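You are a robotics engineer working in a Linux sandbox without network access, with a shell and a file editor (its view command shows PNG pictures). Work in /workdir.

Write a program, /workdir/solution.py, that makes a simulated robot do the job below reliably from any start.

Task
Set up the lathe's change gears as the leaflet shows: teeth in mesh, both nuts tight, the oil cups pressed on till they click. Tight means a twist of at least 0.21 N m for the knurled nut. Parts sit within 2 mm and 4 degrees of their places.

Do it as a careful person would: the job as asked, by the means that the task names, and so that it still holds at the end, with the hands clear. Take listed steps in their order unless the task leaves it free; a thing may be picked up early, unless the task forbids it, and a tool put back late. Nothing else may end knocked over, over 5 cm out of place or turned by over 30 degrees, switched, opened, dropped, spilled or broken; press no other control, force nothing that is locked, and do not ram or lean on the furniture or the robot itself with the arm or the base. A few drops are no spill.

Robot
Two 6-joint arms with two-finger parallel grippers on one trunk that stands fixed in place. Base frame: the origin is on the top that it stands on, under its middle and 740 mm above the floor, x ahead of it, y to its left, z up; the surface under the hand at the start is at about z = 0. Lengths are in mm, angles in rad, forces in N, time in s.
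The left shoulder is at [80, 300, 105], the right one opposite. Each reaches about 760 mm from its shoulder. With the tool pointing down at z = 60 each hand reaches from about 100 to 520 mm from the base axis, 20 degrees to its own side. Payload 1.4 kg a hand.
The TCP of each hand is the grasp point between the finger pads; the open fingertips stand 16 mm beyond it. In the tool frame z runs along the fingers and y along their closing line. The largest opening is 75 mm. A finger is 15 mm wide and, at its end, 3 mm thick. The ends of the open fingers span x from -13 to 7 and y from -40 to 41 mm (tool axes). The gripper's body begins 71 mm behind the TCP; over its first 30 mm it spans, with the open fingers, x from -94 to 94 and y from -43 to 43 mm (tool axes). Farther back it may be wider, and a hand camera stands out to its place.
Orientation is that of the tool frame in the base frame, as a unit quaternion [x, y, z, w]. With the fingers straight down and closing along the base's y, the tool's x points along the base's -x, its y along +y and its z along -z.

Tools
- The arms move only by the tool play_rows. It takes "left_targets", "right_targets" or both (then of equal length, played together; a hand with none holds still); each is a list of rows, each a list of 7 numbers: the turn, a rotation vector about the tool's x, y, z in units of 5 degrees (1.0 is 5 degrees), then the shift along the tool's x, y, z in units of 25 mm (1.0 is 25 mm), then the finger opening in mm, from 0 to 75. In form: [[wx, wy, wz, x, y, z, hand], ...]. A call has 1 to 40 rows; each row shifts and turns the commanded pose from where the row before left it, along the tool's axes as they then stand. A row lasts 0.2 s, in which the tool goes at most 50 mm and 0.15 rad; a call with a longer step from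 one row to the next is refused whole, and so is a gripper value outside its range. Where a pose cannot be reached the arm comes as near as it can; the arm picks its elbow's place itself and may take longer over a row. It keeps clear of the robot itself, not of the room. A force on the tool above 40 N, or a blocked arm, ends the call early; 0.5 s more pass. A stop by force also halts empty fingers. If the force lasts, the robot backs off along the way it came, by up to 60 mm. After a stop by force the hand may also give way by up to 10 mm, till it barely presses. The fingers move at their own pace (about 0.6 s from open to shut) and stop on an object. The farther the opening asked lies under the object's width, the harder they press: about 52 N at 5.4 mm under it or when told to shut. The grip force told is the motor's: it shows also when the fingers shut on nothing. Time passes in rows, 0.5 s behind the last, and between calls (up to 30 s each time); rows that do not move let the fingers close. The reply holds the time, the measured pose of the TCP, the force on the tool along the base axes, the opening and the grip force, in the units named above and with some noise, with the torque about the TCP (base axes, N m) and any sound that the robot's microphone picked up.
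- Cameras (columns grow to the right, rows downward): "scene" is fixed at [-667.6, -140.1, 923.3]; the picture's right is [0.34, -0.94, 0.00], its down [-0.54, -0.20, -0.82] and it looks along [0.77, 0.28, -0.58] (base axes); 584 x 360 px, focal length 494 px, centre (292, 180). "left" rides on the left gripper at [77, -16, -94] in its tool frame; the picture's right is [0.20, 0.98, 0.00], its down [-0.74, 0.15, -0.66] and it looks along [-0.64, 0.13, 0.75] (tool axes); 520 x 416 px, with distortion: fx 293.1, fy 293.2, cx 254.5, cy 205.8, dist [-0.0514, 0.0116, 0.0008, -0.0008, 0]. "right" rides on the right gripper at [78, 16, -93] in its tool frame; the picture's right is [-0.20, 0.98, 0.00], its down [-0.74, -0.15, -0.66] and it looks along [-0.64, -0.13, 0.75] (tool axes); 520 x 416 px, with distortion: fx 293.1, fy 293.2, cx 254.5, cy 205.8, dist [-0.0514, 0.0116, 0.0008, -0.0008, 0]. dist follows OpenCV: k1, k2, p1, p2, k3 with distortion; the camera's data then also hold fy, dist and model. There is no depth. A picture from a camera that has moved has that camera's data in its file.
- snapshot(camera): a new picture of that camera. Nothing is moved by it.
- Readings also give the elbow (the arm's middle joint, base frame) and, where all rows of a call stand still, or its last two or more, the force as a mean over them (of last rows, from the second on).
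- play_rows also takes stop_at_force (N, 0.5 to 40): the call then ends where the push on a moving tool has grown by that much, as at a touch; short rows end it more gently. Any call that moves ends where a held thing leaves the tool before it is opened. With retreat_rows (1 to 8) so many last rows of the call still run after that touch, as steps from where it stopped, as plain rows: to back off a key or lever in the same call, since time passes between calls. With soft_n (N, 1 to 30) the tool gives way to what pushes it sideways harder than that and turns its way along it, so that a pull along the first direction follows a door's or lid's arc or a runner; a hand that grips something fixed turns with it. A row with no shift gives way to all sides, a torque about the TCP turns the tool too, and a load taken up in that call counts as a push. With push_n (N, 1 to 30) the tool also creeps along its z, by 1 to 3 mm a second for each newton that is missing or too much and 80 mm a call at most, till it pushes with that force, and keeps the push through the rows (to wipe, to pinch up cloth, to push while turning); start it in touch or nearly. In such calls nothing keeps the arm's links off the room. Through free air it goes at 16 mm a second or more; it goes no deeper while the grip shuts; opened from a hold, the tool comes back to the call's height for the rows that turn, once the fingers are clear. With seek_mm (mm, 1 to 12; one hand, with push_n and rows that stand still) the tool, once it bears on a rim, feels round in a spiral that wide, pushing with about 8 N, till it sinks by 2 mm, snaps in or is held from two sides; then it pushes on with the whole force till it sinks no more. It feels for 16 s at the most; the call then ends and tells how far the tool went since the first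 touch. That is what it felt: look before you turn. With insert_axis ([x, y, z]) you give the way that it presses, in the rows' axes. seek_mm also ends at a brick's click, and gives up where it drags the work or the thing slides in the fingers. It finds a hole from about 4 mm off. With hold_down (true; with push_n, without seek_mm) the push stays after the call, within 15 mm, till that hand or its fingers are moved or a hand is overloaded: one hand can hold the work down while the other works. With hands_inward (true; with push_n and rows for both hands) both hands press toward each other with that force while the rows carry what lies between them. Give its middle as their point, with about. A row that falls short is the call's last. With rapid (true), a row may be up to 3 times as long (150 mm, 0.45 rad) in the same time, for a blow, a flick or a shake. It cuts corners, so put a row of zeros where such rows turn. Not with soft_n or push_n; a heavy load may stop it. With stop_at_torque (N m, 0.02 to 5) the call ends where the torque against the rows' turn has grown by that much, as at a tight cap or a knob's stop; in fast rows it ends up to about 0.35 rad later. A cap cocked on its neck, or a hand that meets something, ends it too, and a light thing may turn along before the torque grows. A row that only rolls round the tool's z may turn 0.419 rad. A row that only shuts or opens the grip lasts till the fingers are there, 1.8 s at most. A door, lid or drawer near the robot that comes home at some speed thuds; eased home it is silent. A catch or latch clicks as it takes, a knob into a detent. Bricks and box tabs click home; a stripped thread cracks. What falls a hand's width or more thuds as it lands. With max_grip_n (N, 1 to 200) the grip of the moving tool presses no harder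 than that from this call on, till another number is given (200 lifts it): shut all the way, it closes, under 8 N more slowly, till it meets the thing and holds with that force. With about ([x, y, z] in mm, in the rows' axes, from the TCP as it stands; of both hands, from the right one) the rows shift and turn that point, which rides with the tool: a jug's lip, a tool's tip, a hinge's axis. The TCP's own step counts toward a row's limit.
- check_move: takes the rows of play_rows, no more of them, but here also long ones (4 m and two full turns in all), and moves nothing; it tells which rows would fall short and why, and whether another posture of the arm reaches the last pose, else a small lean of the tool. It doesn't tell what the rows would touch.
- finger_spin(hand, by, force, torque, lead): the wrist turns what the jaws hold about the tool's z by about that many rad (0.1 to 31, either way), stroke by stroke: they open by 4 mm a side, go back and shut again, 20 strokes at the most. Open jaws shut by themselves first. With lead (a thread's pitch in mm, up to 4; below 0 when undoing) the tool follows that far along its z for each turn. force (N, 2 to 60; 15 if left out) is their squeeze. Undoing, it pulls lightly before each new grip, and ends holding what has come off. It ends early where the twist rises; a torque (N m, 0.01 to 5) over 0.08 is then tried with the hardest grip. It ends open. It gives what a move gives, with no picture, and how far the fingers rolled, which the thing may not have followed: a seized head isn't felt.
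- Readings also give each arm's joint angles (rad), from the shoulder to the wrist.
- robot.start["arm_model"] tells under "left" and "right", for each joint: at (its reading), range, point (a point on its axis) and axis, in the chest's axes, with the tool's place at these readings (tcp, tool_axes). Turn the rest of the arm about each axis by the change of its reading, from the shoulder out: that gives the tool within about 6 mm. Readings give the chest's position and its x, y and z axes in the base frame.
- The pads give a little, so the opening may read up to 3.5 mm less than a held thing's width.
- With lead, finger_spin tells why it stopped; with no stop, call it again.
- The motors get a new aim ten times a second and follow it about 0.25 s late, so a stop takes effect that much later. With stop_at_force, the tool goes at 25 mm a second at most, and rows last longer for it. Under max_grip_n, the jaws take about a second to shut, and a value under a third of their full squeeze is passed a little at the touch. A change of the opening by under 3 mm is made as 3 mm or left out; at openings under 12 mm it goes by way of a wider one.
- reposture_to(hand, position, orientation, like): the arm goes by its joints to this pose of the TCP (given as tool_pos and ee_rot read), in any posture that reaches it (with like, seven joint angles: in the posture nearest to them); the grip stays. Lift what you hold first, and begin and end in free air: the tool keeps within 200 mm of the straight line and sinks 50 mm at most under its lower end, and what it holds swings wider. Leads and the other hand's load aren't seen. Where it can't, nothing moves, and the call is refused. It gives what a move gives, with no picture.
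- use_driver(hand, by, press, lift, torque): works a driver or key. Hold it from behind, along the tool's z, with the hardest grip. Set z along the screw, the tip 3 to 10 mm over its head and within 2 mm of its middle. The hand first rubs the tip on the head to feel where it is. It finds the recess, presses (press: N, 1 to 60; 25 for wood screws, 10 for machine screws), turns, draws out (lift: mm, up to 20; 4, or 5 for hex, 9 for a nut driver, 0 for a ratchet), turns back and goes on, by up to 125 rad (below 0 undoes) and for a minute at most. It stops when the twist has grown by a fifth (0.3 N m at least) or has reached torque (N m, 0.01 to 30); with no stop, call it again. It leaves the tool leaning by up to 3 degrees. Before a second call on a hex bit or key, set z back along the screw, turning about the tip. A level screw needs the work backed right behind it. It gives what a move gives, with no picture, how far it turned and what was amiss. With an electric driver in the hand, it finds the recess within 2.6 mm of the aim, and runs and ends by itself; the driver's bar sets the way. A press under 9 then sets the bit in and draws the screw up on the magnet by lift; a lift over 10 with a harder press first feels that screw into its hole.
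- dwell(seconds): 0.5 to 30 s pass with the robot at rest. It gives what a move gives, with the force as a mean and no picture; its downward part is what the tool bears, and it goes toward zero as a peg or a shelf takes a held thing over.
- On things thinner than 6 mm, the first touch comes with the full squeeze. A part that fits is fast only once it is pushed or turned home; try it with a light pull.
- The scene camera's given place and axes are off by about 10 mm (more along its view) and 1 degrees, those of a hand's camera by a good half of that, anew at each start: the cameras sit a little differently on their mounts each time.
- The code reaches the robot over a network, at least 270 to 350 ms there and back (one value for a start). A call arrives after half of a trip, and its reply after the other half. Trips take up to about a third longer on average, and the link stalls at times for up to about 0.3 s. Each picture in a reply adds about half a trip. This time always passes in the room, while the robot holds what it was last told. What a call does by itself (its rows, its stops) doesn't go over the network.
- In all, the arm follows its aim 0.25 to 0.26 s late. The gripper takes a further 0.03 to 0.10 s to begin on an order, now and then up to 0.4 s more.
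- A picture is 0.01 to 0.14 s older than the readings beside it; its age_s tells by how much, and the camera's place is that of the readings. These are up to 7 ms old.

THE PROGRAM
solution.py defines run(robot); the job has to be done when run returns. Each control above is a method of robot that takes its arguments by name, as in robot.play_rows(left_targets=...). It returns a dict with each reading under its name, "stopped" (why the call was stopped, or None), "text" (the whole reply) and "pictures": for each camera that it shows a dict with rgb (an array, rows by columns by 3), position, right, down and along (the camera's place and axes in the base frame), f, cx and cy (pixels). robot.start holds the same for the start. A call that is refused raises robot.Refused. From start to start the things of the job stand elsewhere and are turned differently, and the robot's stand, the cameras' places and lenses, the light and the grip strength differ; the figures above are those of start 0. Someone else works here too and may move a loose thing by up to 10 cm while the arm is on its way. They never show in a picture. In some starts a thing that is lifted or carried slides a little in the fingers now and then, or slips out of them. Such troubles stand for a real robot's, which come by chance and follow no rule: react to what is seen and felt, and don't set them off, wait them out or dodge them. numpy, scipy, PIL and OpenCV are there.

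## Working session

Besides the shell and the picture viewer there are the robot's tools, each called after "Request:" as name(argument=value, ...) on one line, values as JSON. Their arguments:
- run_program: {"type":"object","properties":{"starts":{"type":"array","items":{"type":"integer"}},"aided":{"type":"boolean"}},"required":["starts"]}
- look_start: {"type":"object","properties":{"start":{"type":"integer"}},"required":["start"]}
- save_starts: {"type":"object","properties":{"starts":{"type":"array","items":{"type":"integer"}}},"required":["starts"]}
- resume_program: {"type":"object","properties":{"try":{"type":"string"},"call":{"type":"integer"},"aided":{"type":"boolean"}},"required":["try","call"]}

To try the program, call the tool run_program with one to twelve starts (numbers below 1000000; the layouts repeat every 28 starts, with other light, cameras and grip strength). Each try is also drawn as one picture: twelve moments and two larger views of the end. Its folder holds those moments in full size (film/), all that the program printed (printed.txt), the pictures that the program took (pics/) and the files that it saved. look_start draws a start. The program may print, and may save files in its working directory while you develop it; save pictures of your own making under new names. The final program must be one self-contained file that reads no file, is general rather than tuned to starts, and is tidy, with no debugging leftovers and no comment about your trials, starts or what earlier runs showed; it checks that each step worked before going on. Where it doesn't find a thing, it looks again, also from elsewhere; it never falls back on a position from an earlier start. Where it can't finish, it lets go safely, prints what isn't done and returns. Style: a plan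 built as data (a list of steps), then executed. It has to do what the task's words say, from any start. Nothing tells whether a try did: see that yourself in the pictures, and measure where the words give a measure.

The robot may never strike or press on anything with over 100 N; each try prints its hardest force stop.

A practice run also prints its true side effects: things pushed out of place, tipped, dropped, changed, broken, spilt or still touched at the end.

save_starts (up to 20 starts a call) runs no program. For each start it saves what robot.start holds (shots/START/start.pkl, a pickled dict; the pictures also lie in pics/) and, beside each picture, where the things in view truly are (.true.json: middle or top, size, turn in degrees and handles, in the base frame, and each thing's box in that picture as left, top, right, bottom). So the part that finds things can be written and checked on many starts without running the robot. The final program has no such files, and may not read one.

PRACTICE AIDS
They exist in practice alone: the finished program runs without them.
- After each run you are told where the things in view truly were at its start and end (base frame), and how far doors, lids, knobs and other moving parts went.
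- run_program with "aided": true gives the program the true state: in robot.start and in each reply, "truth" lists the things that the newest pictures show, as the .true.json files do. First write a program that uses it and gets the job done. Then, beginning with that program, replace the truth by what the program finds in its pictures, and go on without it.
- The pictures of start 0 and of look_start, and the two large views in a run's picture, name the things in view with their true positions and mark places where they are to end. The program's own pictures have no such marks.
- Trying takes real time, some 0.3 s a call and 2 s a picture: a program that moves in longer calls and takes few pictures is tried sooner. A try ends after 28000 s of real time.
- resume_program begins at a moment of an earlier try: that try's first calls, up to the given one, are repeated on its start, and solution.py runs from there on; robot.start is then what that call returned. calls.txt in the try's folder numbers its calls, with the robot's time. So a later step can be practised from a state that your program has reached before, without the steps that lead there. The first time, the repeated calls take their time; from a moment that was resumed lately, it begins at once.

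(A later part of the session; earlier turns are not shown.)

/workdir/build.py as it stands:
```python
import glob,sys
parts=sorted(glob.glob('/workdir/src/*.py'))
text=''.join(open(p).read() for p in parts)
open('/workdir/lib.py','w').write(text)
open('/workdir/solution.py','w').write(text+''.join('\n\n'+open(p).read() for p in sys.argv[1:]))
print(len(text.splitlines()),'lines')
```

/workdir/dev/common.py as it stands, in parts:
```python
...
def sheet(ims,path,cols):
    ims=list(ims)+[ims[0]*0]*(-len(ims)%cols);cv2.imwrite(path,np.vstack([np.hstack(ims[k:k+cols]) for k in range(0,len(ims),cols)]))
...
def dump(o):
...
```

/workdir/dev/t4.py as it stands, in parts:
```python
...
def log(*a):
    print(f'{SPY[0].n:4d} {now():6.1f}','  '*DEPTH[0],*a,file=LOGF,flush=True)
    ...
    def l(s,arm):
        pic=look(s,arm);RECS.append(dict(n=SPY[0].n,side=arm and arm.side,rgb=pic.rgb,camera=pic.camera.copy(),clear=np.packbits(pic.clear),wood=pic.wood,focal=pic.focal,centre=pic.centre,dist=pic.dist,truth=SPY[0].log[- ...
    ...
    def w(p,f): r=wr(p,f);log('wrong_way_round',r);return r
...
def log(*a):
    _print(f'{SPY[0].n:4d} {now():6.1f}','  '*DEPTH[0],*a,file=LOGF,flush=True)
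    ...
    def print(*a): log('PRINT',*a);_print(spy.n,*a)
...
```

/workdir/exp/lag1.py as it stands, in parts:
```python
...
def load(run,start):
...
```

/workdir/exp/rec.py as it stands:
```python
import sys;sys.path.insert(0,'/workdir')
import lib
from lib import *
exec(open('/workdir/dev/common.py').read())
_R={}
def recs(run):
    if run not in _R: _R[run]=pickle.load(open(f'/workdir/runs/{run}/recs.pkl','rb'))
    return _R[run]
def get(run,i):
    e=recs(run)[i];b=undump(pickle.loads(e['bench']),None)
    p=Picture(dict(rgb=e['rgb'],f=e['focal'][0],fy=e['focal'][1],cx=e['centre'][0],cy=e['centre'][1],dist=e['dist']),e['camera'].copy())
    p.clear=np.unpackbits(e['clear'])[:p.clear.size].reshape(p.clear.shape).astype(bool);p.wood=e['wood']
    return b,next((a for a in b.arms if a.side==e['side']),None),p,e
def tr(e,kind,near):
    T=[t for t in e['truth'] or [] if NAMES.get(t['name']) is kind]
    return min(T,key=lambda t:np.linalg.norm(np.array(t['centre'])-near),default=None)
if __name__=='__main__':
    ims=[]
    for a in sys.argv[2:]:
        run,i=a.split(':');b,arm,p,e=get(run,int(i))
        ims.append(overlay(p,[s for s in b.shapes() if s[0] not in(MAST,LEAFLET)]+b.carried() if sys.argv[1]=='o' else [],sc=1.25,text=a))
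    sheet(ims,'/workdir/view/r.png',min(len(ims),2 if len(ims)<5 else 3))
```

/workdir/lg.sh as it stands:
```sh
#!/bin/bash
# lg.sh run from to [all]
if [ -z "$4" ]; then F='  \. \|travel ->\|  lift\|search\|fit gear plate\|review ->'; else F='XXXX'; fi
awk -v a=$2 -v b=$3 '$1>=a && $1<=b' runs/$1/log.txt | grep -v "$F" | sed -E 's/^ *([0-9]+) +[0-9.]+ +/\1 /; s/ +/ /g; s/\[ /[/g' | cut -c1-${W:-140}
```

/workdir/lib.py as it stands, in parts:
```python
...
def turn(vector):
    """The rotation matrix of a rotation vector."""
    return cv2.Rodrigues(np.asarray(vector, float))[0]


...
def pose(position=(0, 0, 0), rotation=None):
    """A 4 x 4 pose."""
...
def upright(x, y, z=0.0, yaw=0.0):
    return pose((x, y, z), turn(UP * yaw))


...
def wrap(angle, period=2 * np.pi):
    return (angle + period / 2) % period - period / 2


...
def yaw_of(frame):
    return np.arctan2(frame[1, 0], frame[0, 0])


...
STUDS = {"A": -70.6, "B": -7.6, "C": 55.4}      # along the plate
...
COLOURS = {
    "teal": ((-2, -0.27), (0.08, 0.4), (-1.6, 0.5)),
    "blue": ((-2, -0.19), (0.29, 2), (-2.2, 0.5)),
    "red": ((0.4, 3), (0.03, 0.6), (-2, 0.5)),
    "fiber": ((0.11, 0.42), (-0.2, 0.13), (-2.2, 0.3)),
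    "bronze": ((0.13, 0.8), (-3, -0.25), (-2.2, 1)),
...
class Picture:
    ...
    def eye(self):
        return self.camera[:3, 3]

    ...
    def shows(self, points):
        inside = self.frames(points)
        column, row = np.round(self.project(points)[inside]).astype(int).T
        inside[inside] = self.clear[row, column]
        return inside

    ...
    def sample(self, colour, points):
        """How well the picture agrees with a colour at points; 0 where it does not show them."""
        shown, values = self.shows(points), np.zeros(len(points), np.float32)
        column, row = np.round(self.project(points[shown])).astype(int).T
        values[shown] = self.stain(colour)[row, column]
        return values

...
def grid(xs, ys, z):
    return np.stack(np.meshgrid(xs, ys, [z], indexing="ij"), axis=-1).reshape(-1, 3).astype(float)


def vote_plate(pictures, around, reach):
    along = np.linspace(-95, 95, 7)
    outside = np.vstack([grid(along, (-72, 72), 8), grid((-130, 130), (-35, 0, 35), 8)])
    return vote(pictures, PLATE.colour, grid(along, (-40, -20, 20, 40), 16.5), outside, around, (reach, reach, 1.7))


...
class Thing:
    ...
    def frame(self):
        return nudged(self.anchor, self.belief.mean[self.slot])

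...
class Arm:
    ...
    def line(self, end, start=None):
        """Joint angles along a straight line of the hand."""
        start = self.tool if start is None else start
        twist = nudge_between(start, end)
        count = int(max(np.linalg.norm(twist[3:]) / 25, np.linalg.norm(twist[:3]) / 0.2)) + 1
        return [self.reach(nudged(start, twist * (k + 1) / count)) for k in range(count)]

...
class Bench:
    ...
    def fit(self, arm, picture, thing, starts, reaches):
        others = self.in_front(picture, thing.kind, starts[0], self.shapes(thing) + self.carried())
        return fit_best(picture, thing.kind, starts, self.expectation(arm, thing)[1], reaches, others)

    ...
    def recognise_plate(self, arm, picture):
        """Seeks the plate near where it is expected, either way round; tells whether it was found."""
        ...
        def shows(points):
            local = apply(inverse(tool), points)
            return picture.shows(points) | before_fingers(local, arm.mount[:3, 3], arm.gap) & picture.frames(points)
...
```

View /workdir/view/r.png

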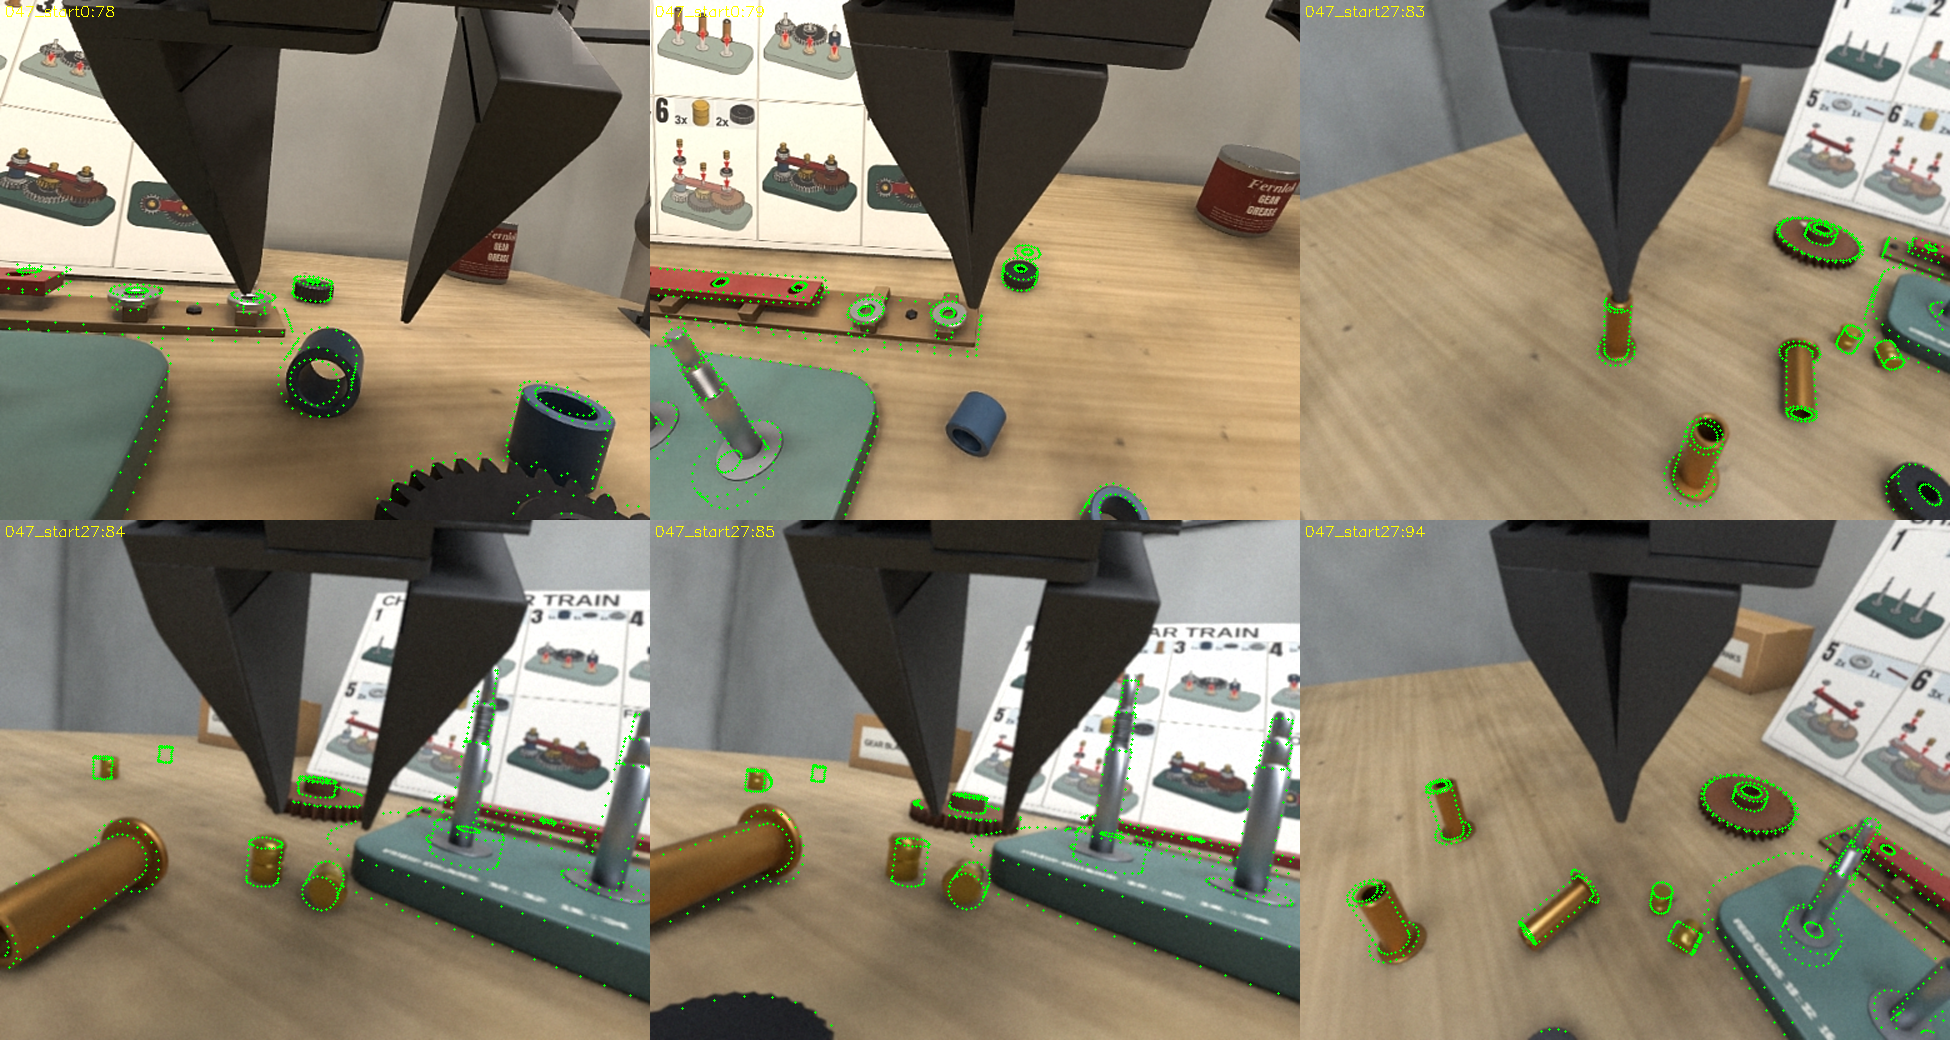

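```bash
cd /workdir && cat > /tmp/a.py <<'E'
import sys,pickle,numpy as np
for run in sys.argv[1:]:
    C=pickle.load(open(f'/workdir/runs/{run}/calls.pkl','rb'));last={}
    for i,(n,k,r) in enumerate(C):
        for t in r.get('truth') or []:
            if t['name'] in('gear plate',):
                c=np.array(t['centre'])
                if t['name'] not in last or np.linalg.norm(c-last[t['name']])>1: print(run,i+1,n,t['name'],c,t.get('yaw'),t.get('turn'));last[t['name']]=c
E
python /tmp/a.py 047_start{0,4,8,9,13,20,24,27} 046_start{1,10,11,12,14,15,18,19}; grep "gear plate" runs/047_start27/log.txt | sed -E 's/^ *([0-9]+) +[0-9.]+ +/\1 /; s/ +/ /g' | awk 'NR%3==0' | head -50
```

```text
047_start0 1 play_rows gear plate [372. 169.  53.] -139.0 None
047_start4 1 play_rows gear plate [299. 173.  53.] -137.0 None
047_start8 1 play_rows gear plate [382. 164.  53.] -134.0 None
047_start9 1 play_rows gear plate [ 402. -187.   53.] -44.0 None
047_start13 1 play_rows gear plate [ 336. -126.   53.] -47.0 None
047_start20 1 play_rows gear plate [260. 318.  53.] 136.0 None
047_start24 1 play_rows gear plate [340. 168.  53.] -140.0 None
047_start27 1 play_rows gear plate [379. 174.  53.] -137.0 None
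046_start1 1 play_rows gear plate [373. 145.  53.] -136.0 None
046_start10 1 play_rows gear plate [347. 134.  53.] -133.0 None
046_start11 1 play_rows gear plate [287. 195.  53.] -135.0 None
046_start12 1 play_rows gear plate [362. 197.  53.] -130.0 None
046_start12 64 play_rows gear plate [362. 195.  53.] -129.0 None
046_start14 1 play_rows gear plate [381. 196.  53.] -151.0 None
046_start15 1 play_rows gear plate [374. 172.  53.] -140.0 None
046_start18 1 play_rows gear plate [379. 203.  53.] -137.0 None
046_start19 1 play_rows gear plate [388. 163.  53.] -136.0 None
9 fit gear plate q 0.50 n 277 [394.2 177.1 1.2] lean 1.6
11 fit gear plate q 0.57 n 404 [390. 187.7 1.3] lean 1.3
13 fit gear plate q 0.30 n 398 [381.9 167.8 -2.7] lean 1.1
17 fit gear plate q 0.27 n 402 [390.6 183.4 2.2] lean 0.2
21 fit gear plate q 0.56 n 372 [386. 181.1 -1.1] lean 0.2
25 fit gear plate q 0.28 n 397 [386.5 180.3 0.2] lean 0.3
29 fit gear plate q 0.00 n 0 [387. 181.2 -0. ] lean 0.0
40 fit gear plate q 0.30 n 20 [387.2 181.7 -0.2] lean 0.1
47 fit gear plate q 0.32 n 25 [382.5 173.2 -1. ] lean 0.4
61 fit gear plate q 0.00 n 0 [387.4 181.9 -0. ] lean 0.0
65 fit gear plate q 0.00 n 0 [387.4 181.9 -0. ] lean 0.0
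69 fit gear plate q 0.00 n 0 [387.4 181.9 -0. ] lean 0.0
84 fit gear plate q 0.53 n 182 [386.6 179.3 0.9] lean 0.0
88 fit gear plate q 0.49 n 196 [387.8 180.9 0.9] lean 0.2
90 fit gear plate q 0.54 n 90 [386.1 183.2 0.5] lean 0.4
94 fit gear plate q 0.51 n 90 [387. 182.5 -1. ] lean 0.2
96 fit gear plate q 0.49 n 165 [387.1 181.2 0.9] lean 0.2
100 fit gear plate q 0.48 n 159 [387.7 180.4 0.8] lean 0.1
102 fit gear plate q 0.37 n 65 [390.5 179.9 1.6] lean 0.4
106 fit gear plate q 0.34 n 61 [388.9 181. -0.2] lean 0.0
108 fit gear plate q 0.47 n 160 [387.4 180.7 0.8] lean 0.1
112 fit gear plate q 0.52 n 166 [387. 181.7 1. ] lean 0.1
116 fit gear plate q 0.39 n 69 [390.2 180.2 1.4] lean 0.3
120 fit gear plate q 0.37 n 60 [386.9 182.6 -0.8] lean 0.1
122 fit gear plate q 0.50 n 165 [386.9 181.4 0.9] lean 0.1
126 fit gear plate q 0.43 n 159 [387.7 180.6 0.6] lean 0.2
128 fit gear plate q 0.36 n 64 [390.2 179.9 1.2] lean 0.2
132 fit gear plate q 0.34 n 58 [387. 182.4 -0.7] lean 0.1
134 fit gear plate q 0.47 n 159 [387.4 181. 0.9] lean 0.2
138 fit gear plate q 0.47 n 163 [387.1 180.7 0.6] lean 0.0
140 fit gear plate q 0.45 n 44 [379.2 170.5 -2. ] lean 0.9
144 fit gear plate q 0.33 n 60 [388.3 181.3 0.2] lean 0.1
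146 fit gear plate q 0.46 n 161 [385.9 181.8 1.3] lean 0.4
152 fit gear plate q 0.52 n 161 [387.2 181. 0.5] lean 0.1
154 fit gear plate q 0.45 n 60 [386.1 182.9 0.4] lean 0.4
158 fit gear plate q 0.36 n 66 [388.9 181.7 0.2] lean 0.1
160 fit gear plate q 0.48 n 163 [386.8 181.2 0.7] lean 0.2
164 fit gear plate q 0.49 n 164 [387. 181.3 0.9] lean 0.1
166 fit gear plate q 0.38 n 61 [386.4 183.1 1. ] lean 0.6
170 fit gear plate q 0.41 n 59 [386.6 182.7 -0.8] lean 0.2
172 fit gear plate q 0.52 n 166 [386. 182.2 1.3] lean 0.3
176 fit gear plate q 0.50 n 151 [387.9 180.9 0.9] lean 0.2
178 fit gear plate q 0.42 n 62 [384. 184.5 0.3] lean 0.3
184 fit gear plate q 0.40 n 172 [386.6 181.7 -1.2] lean 0.3
195 fit gear plate q 0.57 n 37 [378.9 172.4 0.9] lean 0.8
203 fit gear plate q 0.35 n 127 [384.5 181.4 -0.7] lean 0.3
211 fit gear plate q 0.46 n 210 [385.7 182.5 -0.2] lean 0.2
224 fit gear plate q 0.58 n 242 [387.9 181.4 0.3] lean 0.2
230 fit gear plate q 0.24 n 58 [389.5 181.5 0.7] lean 0.2
232 fit gear plate q 0.49 n 185 [385.9 180.3 0.6] lean 0.2
```

```bash
cd /workdir && W=150 ./lg.sh 047_start27 0 30 a | grep -v '^[0-9]* \. ' | grep -v "travel\|review"; cat > /tmp/a.py <<'E'
import sys;sys.path.insert(0,'/workdir/exp')
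from rec import *
import glob
for run in sorted(glob.glob('/workdir/runs/04[4-7]_start*')):
    run=run.split('/')[-1]
    try: R=recs(run)
    except Exception: continue
    e=R[min(14,len(R)-1)];d=pickle.loads(e['bench']);P=d['plate'];a=P['anchor']
    t=[t for r in R for t in r['truth'] or [] if t['name']=='gear plate']
    q=[float(l.split(' q ')[1].split()[0]) for l in open(f'/workdir/runs/{run}/log.txt') if 'fit gear plate' in l and int(l.split(' n ')[1].split()[0])>150][:8]
    print(run,round(np.degrees(yaw_of(a))),t and t[0]['yaw'],q)
    del __import__('rec')._R[run]
E
python /tmp/a.py; python exp/rec.py o 047_start27:3 047_start27:4 047_start27:5 047_start27:6
```

```text
0 survey 
0 find_plate 
0 rest 
1 rest 
3 look 0
4 look 1
5 look 2
5 practise 
7 look 3
7 fit gear plate q 0.59 n 398 [400.9 180.2 2.6] lean 3.3
9 look 4
9 fit gear plate q 0.15 n 279 [390.5 181.4 0.4] lean 0.2
9 fit gear plate q 0.50 n 277 [394.2 177.1 1.2] lean 1.6
9 fit gear plate q 0.55 n 277 [383.1 165.8 2.5] lean 1.1
11 look 5
11 fit gear plate q 0.26 n 415 [391.5 182.5 -1. ] lean 0.4
11 fit gear plate q 0.57 n 404 [390. 187.7 1.3] lean 1.3
13 look 6
13 fit gear plate q 0.53 n 401 [389.3 182. 0.8] lean 0.2
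13 fit gear plate q 0.52 n 401 [389.3 182. 0.8] lean 0.2
13 fit gear plate q 0.30 n 398 [381.9 167.8 -2.7] lean 1.1
15 look 7
15 fit gear plate q 0.54 n 366 [390.1 182.2 -0.1] lean 0.5
15 fit gear plate q 0.55 n 366 [390.1 182.3 0.3] lean 0.5
17 look 8
17 fit gear plate q 0.27 n 402 [390.6 183.4 2.2] lean 0.2
17 fit gear plate q 0.58 n 403 [393.7 185. 1.4] lean 0.5
19 look 9
19 fit gear plate q 0.00 n 0 [387.5 181.6 -0. ] lean 0.0
21 look 10
21 fit gear plate q 0.56 n 372 [386. 181.1 -1.1] lean 0.2
23 look 11
23 fit gear plate q 0.28 n 126 [386.6 180. -0.2] lean 0.3
23 fit gear plate q 0.31 n 169 [375.7 173.4 -2.8] lean 0.9
25 look 12
25 fit gear plate q 0.28 n 397 [386.5 180.3 0.2] lean 0.3
25 fit gear plate q 0.53 n 408 [386. 177.1 0.9] lean 0.3
27 look 13
27 fit gear plate q 0.06 n 16 [387.6 184. -0.1] lean 0.2
29 look 14
29 fit gear plate q 0.00 n 0 [387. 181.2 -0. ] lean 0.0
29 ===== bushing
29 fetch 
29 approach 
29 search 
044_start1 -133 -136.0 [0.39, 0.38, 0.83, 0.81, 0.8, 0.84, 0.87, 0.84]
044_start2 -132 -134.0 [0.86, 0.77, 0.82, 0.87, 0.86, 0.85, 0.8, 0.77]
044_start3 -137 -135.0 [0.82, 0.75, 0.79, 0.79, 0.35, 0.81, 0.84, 0.77]
044_start5 -136 -135.0 [0.85, 0.81, 0.8, 0.85, 0.85, 0.82, 0.78, 0.69]
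045_start1 -133 -136.0 [0.49, 0.25, 0.83, 0.81, 0.82, 0.85, 0.84, 0.89]
045_start5 -136 -135.0 [0.85, 0.81, 0.81, 0.83, 0.84, 0.83, 0.63, 0.67]
045_start6 -133 -135.0 [0.38, 0.41, 0.82, 0.79, 0.83, 0.84, 0.87, 0.81]
045_start7 -132 -135.0 [0.31, 0.17, 0.84, 0.26, 0.83, 0.83, 0.83, 0.88]
045_start8 -137 -134.0 [0.36, 0.27, 0.8, 0.7, 0.72, 0.76, 0.83, 0.81]
046_start1 -133 -136.0 [0.54, 0.81, 0.47, 0.83, 0.83, 0.79, 0.65, 0.86]
046_start10 -136 -133.0 [0.82, 0.7, 0.81, 0.83, 0.33, 0.86, 0.88, 0.81]
046_start11 -133 -135.0 [0.81, 0.76, 0.8, 0.81, 0.89, 0.87, 0.83, 0.78]
046_start12 -128 -130.0 [0.83, 0.16, 0.74, 0.8, 0.82, 0.82, 0.89, 0.83]
046_start14 -151 -151.0 [0.84, 0.75, 0.81, 0.76, 0.81, 0.8, 0.86, 0.67]
046_start15 -142 -140.0 [0.82, 0.76, 0.78, 0.84, 0.37, 0.87, 0.93, 0.83]
046_start18 -136 -137.0 [0.34, 0.32, 0.81, 0.81, 0.75, 0.85, 0.79, 0.84]
046_start19 -132 -136.0 [0.27, 0.29, 0.74, 0.79, 0.76, 0.78, 0.83, 0.79]
047_start0 -137 -139.0 [0.64, 0.79, 0.81, 0.82, 0.38, 0.88, 0.87, 0.85]
047_start13 -44 -47.0 [0.76, 0.73, 0.7, 0.73, 0.31, 0.76, 0.76, 0.75]
047_start20 134 136.0 [0.85, 0.83, 0.79, 0.83, 0.44, 0.84, 0.86, 0.86]
047_start24 -139 -140.0 [0.72, 0.73, 0.76, 0.76, 0.8, 0.85, 0.78, 0.75]
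047_start27 47 -137.0 [0.59, 0.15, 0.5, 0.55, 0.26, 0.57, 0.53, 0.52]
047_start4 -138 -137.0 [0.8, 0.77, 0.8, 0.8, 0.88, 0.88, 0.84, 0.84]
047_start8 -137 -134.0 [0.3, 0.28, 0.8, 0.81, 0.73, 0.8, 0.8, 0.79]
047_start9 -43 -44.0 [0.34, 0.82, 0.12, 0.82, 0.74, 0.78, 0.79, 0.77]
```

View /workdir/view/r.png

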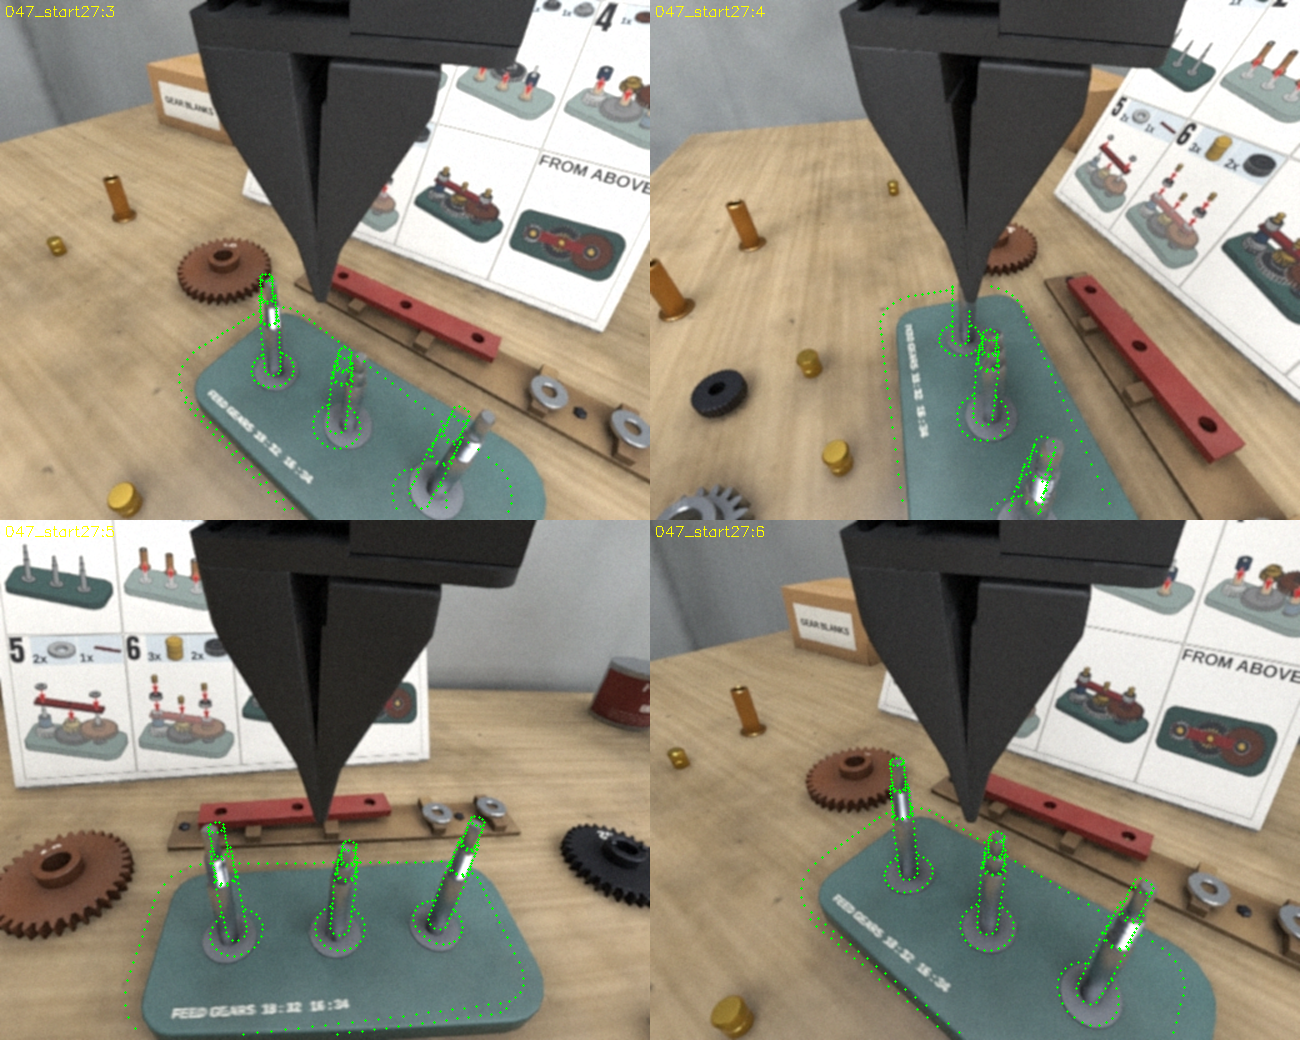

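```bash
cd /workdir
cat > exp/t_way.py <<'E'
import sys;sys.path.insert(0,'/workdir/exp')
from rec import *
import glob,rec
for run in sorted(glob.glob('/workdir/runs/04[4-9]_start*')):
    run=run.split('/')[-1]
    if sys.argv[1:] and run not in sys.argv[1:]: continue
    R=recs(run);i=next(i for i,e in enumerate(R) if pickle.loads(e['bench'])['plate'] is not None)
    b,arm,p,e=get(run,i);ty=np.radians([t for r in R for t in r['truth'] or [] if t['name']=='gear plate'][0]['yaw'])
    rough,score=vote_plate([p],b.plate.frame,120)
    starts=[rough@upright(0,0,0,way)@pose((slide,0,0)) for way in(0,np.pi) for slide in(0,-6,6)]
    f=b.fit(arm,p,b.plate,starts,(16,12,8,5,3,2,2));ok=abs(wrap(yaw_of(f.frame)-ty))<1
    two=[b.fit(arm,p,b.plate,[s],(8,5,3,2,2)) for s in(f.frame,f.frame@upright(2*STUDS['B'],0,0,np.pi))]
    if not ok: two=two[::-1]
    print(run,i,f'score {score:.2f} first {f.quality:.2f} {ok} right {two[0].quality:.2f} wrong {two[1].quality:.2f} n {f.count}')
    del rec._R[run]
E
python build.py >/dev/null; OMP_NUM_THREADS=1 python exp/t_way.py
```

```text
044_start1 3 score 0.60 first 0.39 True right 0.46 wrong 0.42 n 412
044_start2 3 score 0.64 first 0.86 True right 0.86 wrong 0.63 n 422
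044_start3 3 score 0.61 first 0.82 True right 0.82 wrong 0.61 n 416
044_start5 3 score 0.59 first 0.85 True right 0.85 wrong 0.65 n 406
045_start1 3 score 0.58 first 0.49 True right 0.82 wrong 0.63 n 409
045_start5 3 score 0.59 first 0.85 True right 0.85 wrong 0.65 n 406
045_start6 3 score 0.59 first 0.38 True right 0.38 wrong 0.37 n 406
045_start7 3 score 0.64 first 0.31 True right 0.31 wrong 0.31 n 419
045_start8 3 score 0.64 first 0.36 True right 0.77 wrong 0.57 n 416
046_start1 3 score 0.58 first 0.54 True right 0.82 wrong 0.64 n 410
046_start10 3 score 0.64 first 0.82 True right 0.82 wrong 0.62 n 418
046_start11 3 score 0.59 first 0.81 True right 0.81 wrong 0.63 n 406
046_start12 3 score 0.66 first 0.83 True right 0.82 wrong 0.58 n 435
046_start14 3 score 0.60 first 0.84 True right 0.84 wrong 0.58 n 335
046_start15 3 score 0.50 first 0.82 True right 0.83 wrong 0.65 n 398
046_start18 3 score 0.60 first 0.34 True right 0.53 wrong 0.30 n 414
046_start19 3 score 0.63 first 0.27 True right 0.25 wrong 0.20 n 417
047_start0 3 score 0.58 first 0.64 True right 0.86 wrong 0.68 n 406
047_start13 3 score 0.63 first 0.76 True right 0.74 wrong 0.55 n 426
047_start20 3 score 0.59 first 0.85 True right 0.85 wrong 0.68 n 398
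047_start24 3 score 0.54 first 0.72 True right 0.73 wrong 0.58 n 378
047_start27 3 score 0.58 first 0.59 False right 0.75 wrong 0.58 n 398
047_start4 3 score 0.64 first 0.80 True right 0.80 wrong 0.60 n 415
047_start8 3 score 0.64 first 0.30 True right 0.27 wrong 0.26 n 420
047_start9 3 score 0.54 first 0.34 True right 0.37 wrong 0.34 n 384
```

```bash
cd /workdir && cat > exp/t_way.py <<'E'
import sys;sys.path.insert(0,'/workdir/exp')
from rec import *
import glob,rec,time,os
if not os.path.exists('/workdir/exp/first.pkl'):
    D={}
    for run in sorted(glob.glob('/workdir/runs/04[4-9]_start*')):
        run=run.split('/')[-1];R=recs(run);i=next(i for i,e in enumerate(R) if pickle.loads(e['bench'])['plate'] is not None)
        D[run]=([R[i]],np.radians([t for r in R for t in r['truth'] or [] if t['name']=='gear plate'][0]['yaw']));del rec._R[run]
    pickle.dump(D,open('/workdir/exp/first.pkl','wb'))
for run,(R,ty) in pickle.load(open('/workdir/exp/first.pkl','rb')).items():
    rec._R[run]=R;b,arm,p,e=get(run,0);t0=time.process_time()
    rough,score=vote_plate([p],b.plate.frame,120)
    fr=rough;out=[]
    for k in range(3):
        starts=[w@pose(rotation=turn(l)) for w in(fr,fr@upright(2*STUDS['B']*(k>0),0,0,np.pi)) for l in np.vstack([np.zeros(3),np.eye(3)[:2]*.06,-np.eye(3)[:2]*.06])]
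        f=b.fit(arm,p,b.plate,starts,(16,12,8,5,3,2,2));fr=f.frame;ok=abs(wrap(yaw_of(f.frame)-ty))<1;out.append(f'{f.quality:.2f} {ok}')
    two=[b.fit(arm,p,b.plate,[s],(8,5,3,2,2)) for s in(f.frame,f.frame@upright(2*STUDS['B'],0,0,np.pi))]
    if not ok: two=two[::-1]
    print(run,*out,f'right {two[0].quality:.2f} wrong {two[1].quality:.2f} n {f.count} {time.process_time()-t0:.1f}s')
E
OMP_NUM_THREADS=1 python exp/t_way.py
```

```text
044_start1 0.54 True 0.81 True 0.81 True right 0.81 wrong 0.62 n 409 1.5s
044_start2 0.86 True 0.86 True 0.86 True right 0.85 wrong 0.64 n 422 1.5s
044_start3 0.82 True 0.83 True 0.82 True right 0.82 wrong 0.62 n 416 1.8s
044_start5 0.86 True 0.85 True 0.85 True right 0.85 wrong 0.66 n 406 1.5s
045_start1 0.82 True 0.83 True 0.83 True right 0.82 wrong 0.64 n 409 1.8s
045_start5 0.85 True 0.85 True 0.85 True right 0.85 wrong 0.65 n 406 1.7s
045_start6 0.41 True 0.44 True 0.43 True right 0.41 wrong 0.33 n 414 1.6s
045_start7 0.32 True 0.85 True 0.84 True right 0.83 wrong 0.64 n 416 1.5s
045_start8 0.77 True 0.77 True 0.77 True right 0.76 wrong 0.57 n 417 1.7s
046_start1 0.82 True 0.82 True 0.82 True right 0.82 wrong 0.64 n 408 1.6s
046_start10 0.83 True 0.83 True 0.82 True right 0.83 wrong 0.62 n 418 1.7s
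046_start11 0.81 True 0.81 True 0.82 True right 0.82 wrong 0.63 n 406 1.6s
046_start12 0.82 True 0.83 True 0.82 True right 0.82 wrong 0.58 n 435 1.5s
046_start14 0.60 False 0.84 True 0.84 True right 0.84 wrong 0.59 n 335 1.7s
046_start15 0.82 True 0.83 True 0.82 True right 0.82 wrong 0.66 n 398 1.7s
046_start18 0.25 True 0.81 True 0.81 True right 0.80 wrong 0.60 n 417 1.6s
046_start19 0.27 True 0.30 True 0.77 True right 0.78 wrong 0.57 n 409 1.7s
047_start0 0.42 True 0.86 True 0.86 True right 0.86 wrong 0.68 n 406 1.7s
047_start13 0.75 True 0.75 True 0.76 True right 0.76 wrong 0.55 n 426 1.7s
047_start20 0.85 True 0.86 True 0.85 True right 0.85 wrong 0.67 n 398 1.6s
047_start24 0.74 True 0.74 True 0.74 True right 0.74 wrong 0.57 n 378 1.4s
047_start27 0.60 False 0.76 True 0.76 True right 0.75 wrong 0.58 n 391 1.6s
047_start4 0.80 True 0.81 True 0.80 True right 0.80 wrong 0.60 n 415 1.6s
047_start8 0.25 True 0.35 True 0.37 True right 0.36 wrong 0.33 n 422 1.7s
047_start9 0.37 True 0.76 True 0.77 True right 0.76 wrong 0.62 n 378 1.7s
```

```bash
cd /workdir && cat > /tmp/a.py <<'E'
import sys;sys.path.insert(0,'/workdir/exp')
from rec import *
import rec
COLOURS['wood']=((-0.09,0.1),(-0.16,0.1),(-1.0,0.5))
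ims=[]
for run in ['047_start0','047_start9','047_start13','047_start20','047_start27','046_start14','046_start18','046_start11']:
    xs,ys=np.arange(-200,900,10),np.arange(-900,901,10);S=grid(xs,ys,0);bare=np.zeros(len(S));shown=np.zeros(len(S))
    for i in range(3,14):
        b,arm,p,e=get(run,i)
        near=np.linalg.norm(S-p.eye,axis=1)<600
        bare=np.maximum(bare,near*p.sample('wood',S));shown=np.maximum(shown,near*p.shows(S))
    b,arm,p,e=get(run,0);sc=p.sample('wood',S)
    im=np.dstack([sc*255,bare*255,(shown-bare)*200]).reshape(len(xs),len(ys),3)[::-1,::-1].astype(np.uint8)
    im=np.ascontiguousarray(cv2.resize(im,None,fx=3,fy=3,interpolation=0))
    for y in(-600,-300,0,300,600): cv2.line(im,(int((900-y)*.3),0),(int((900-y)*.3),400),(255,255,255),1)
    for x in(0,300,600): cv2.line(im,(0,int((890-x)*.3)),(600,int((890-x)*.3)),(255,255,255),1)
    cv2.putText(im,run,(4,16),0,.5,(0,255,255),1);ims.append(im);del rec._R[run]
sheet(ims,'/workdir/view/r.png',3)
E
python /tmp/a.py
```

```text
(no output)
```

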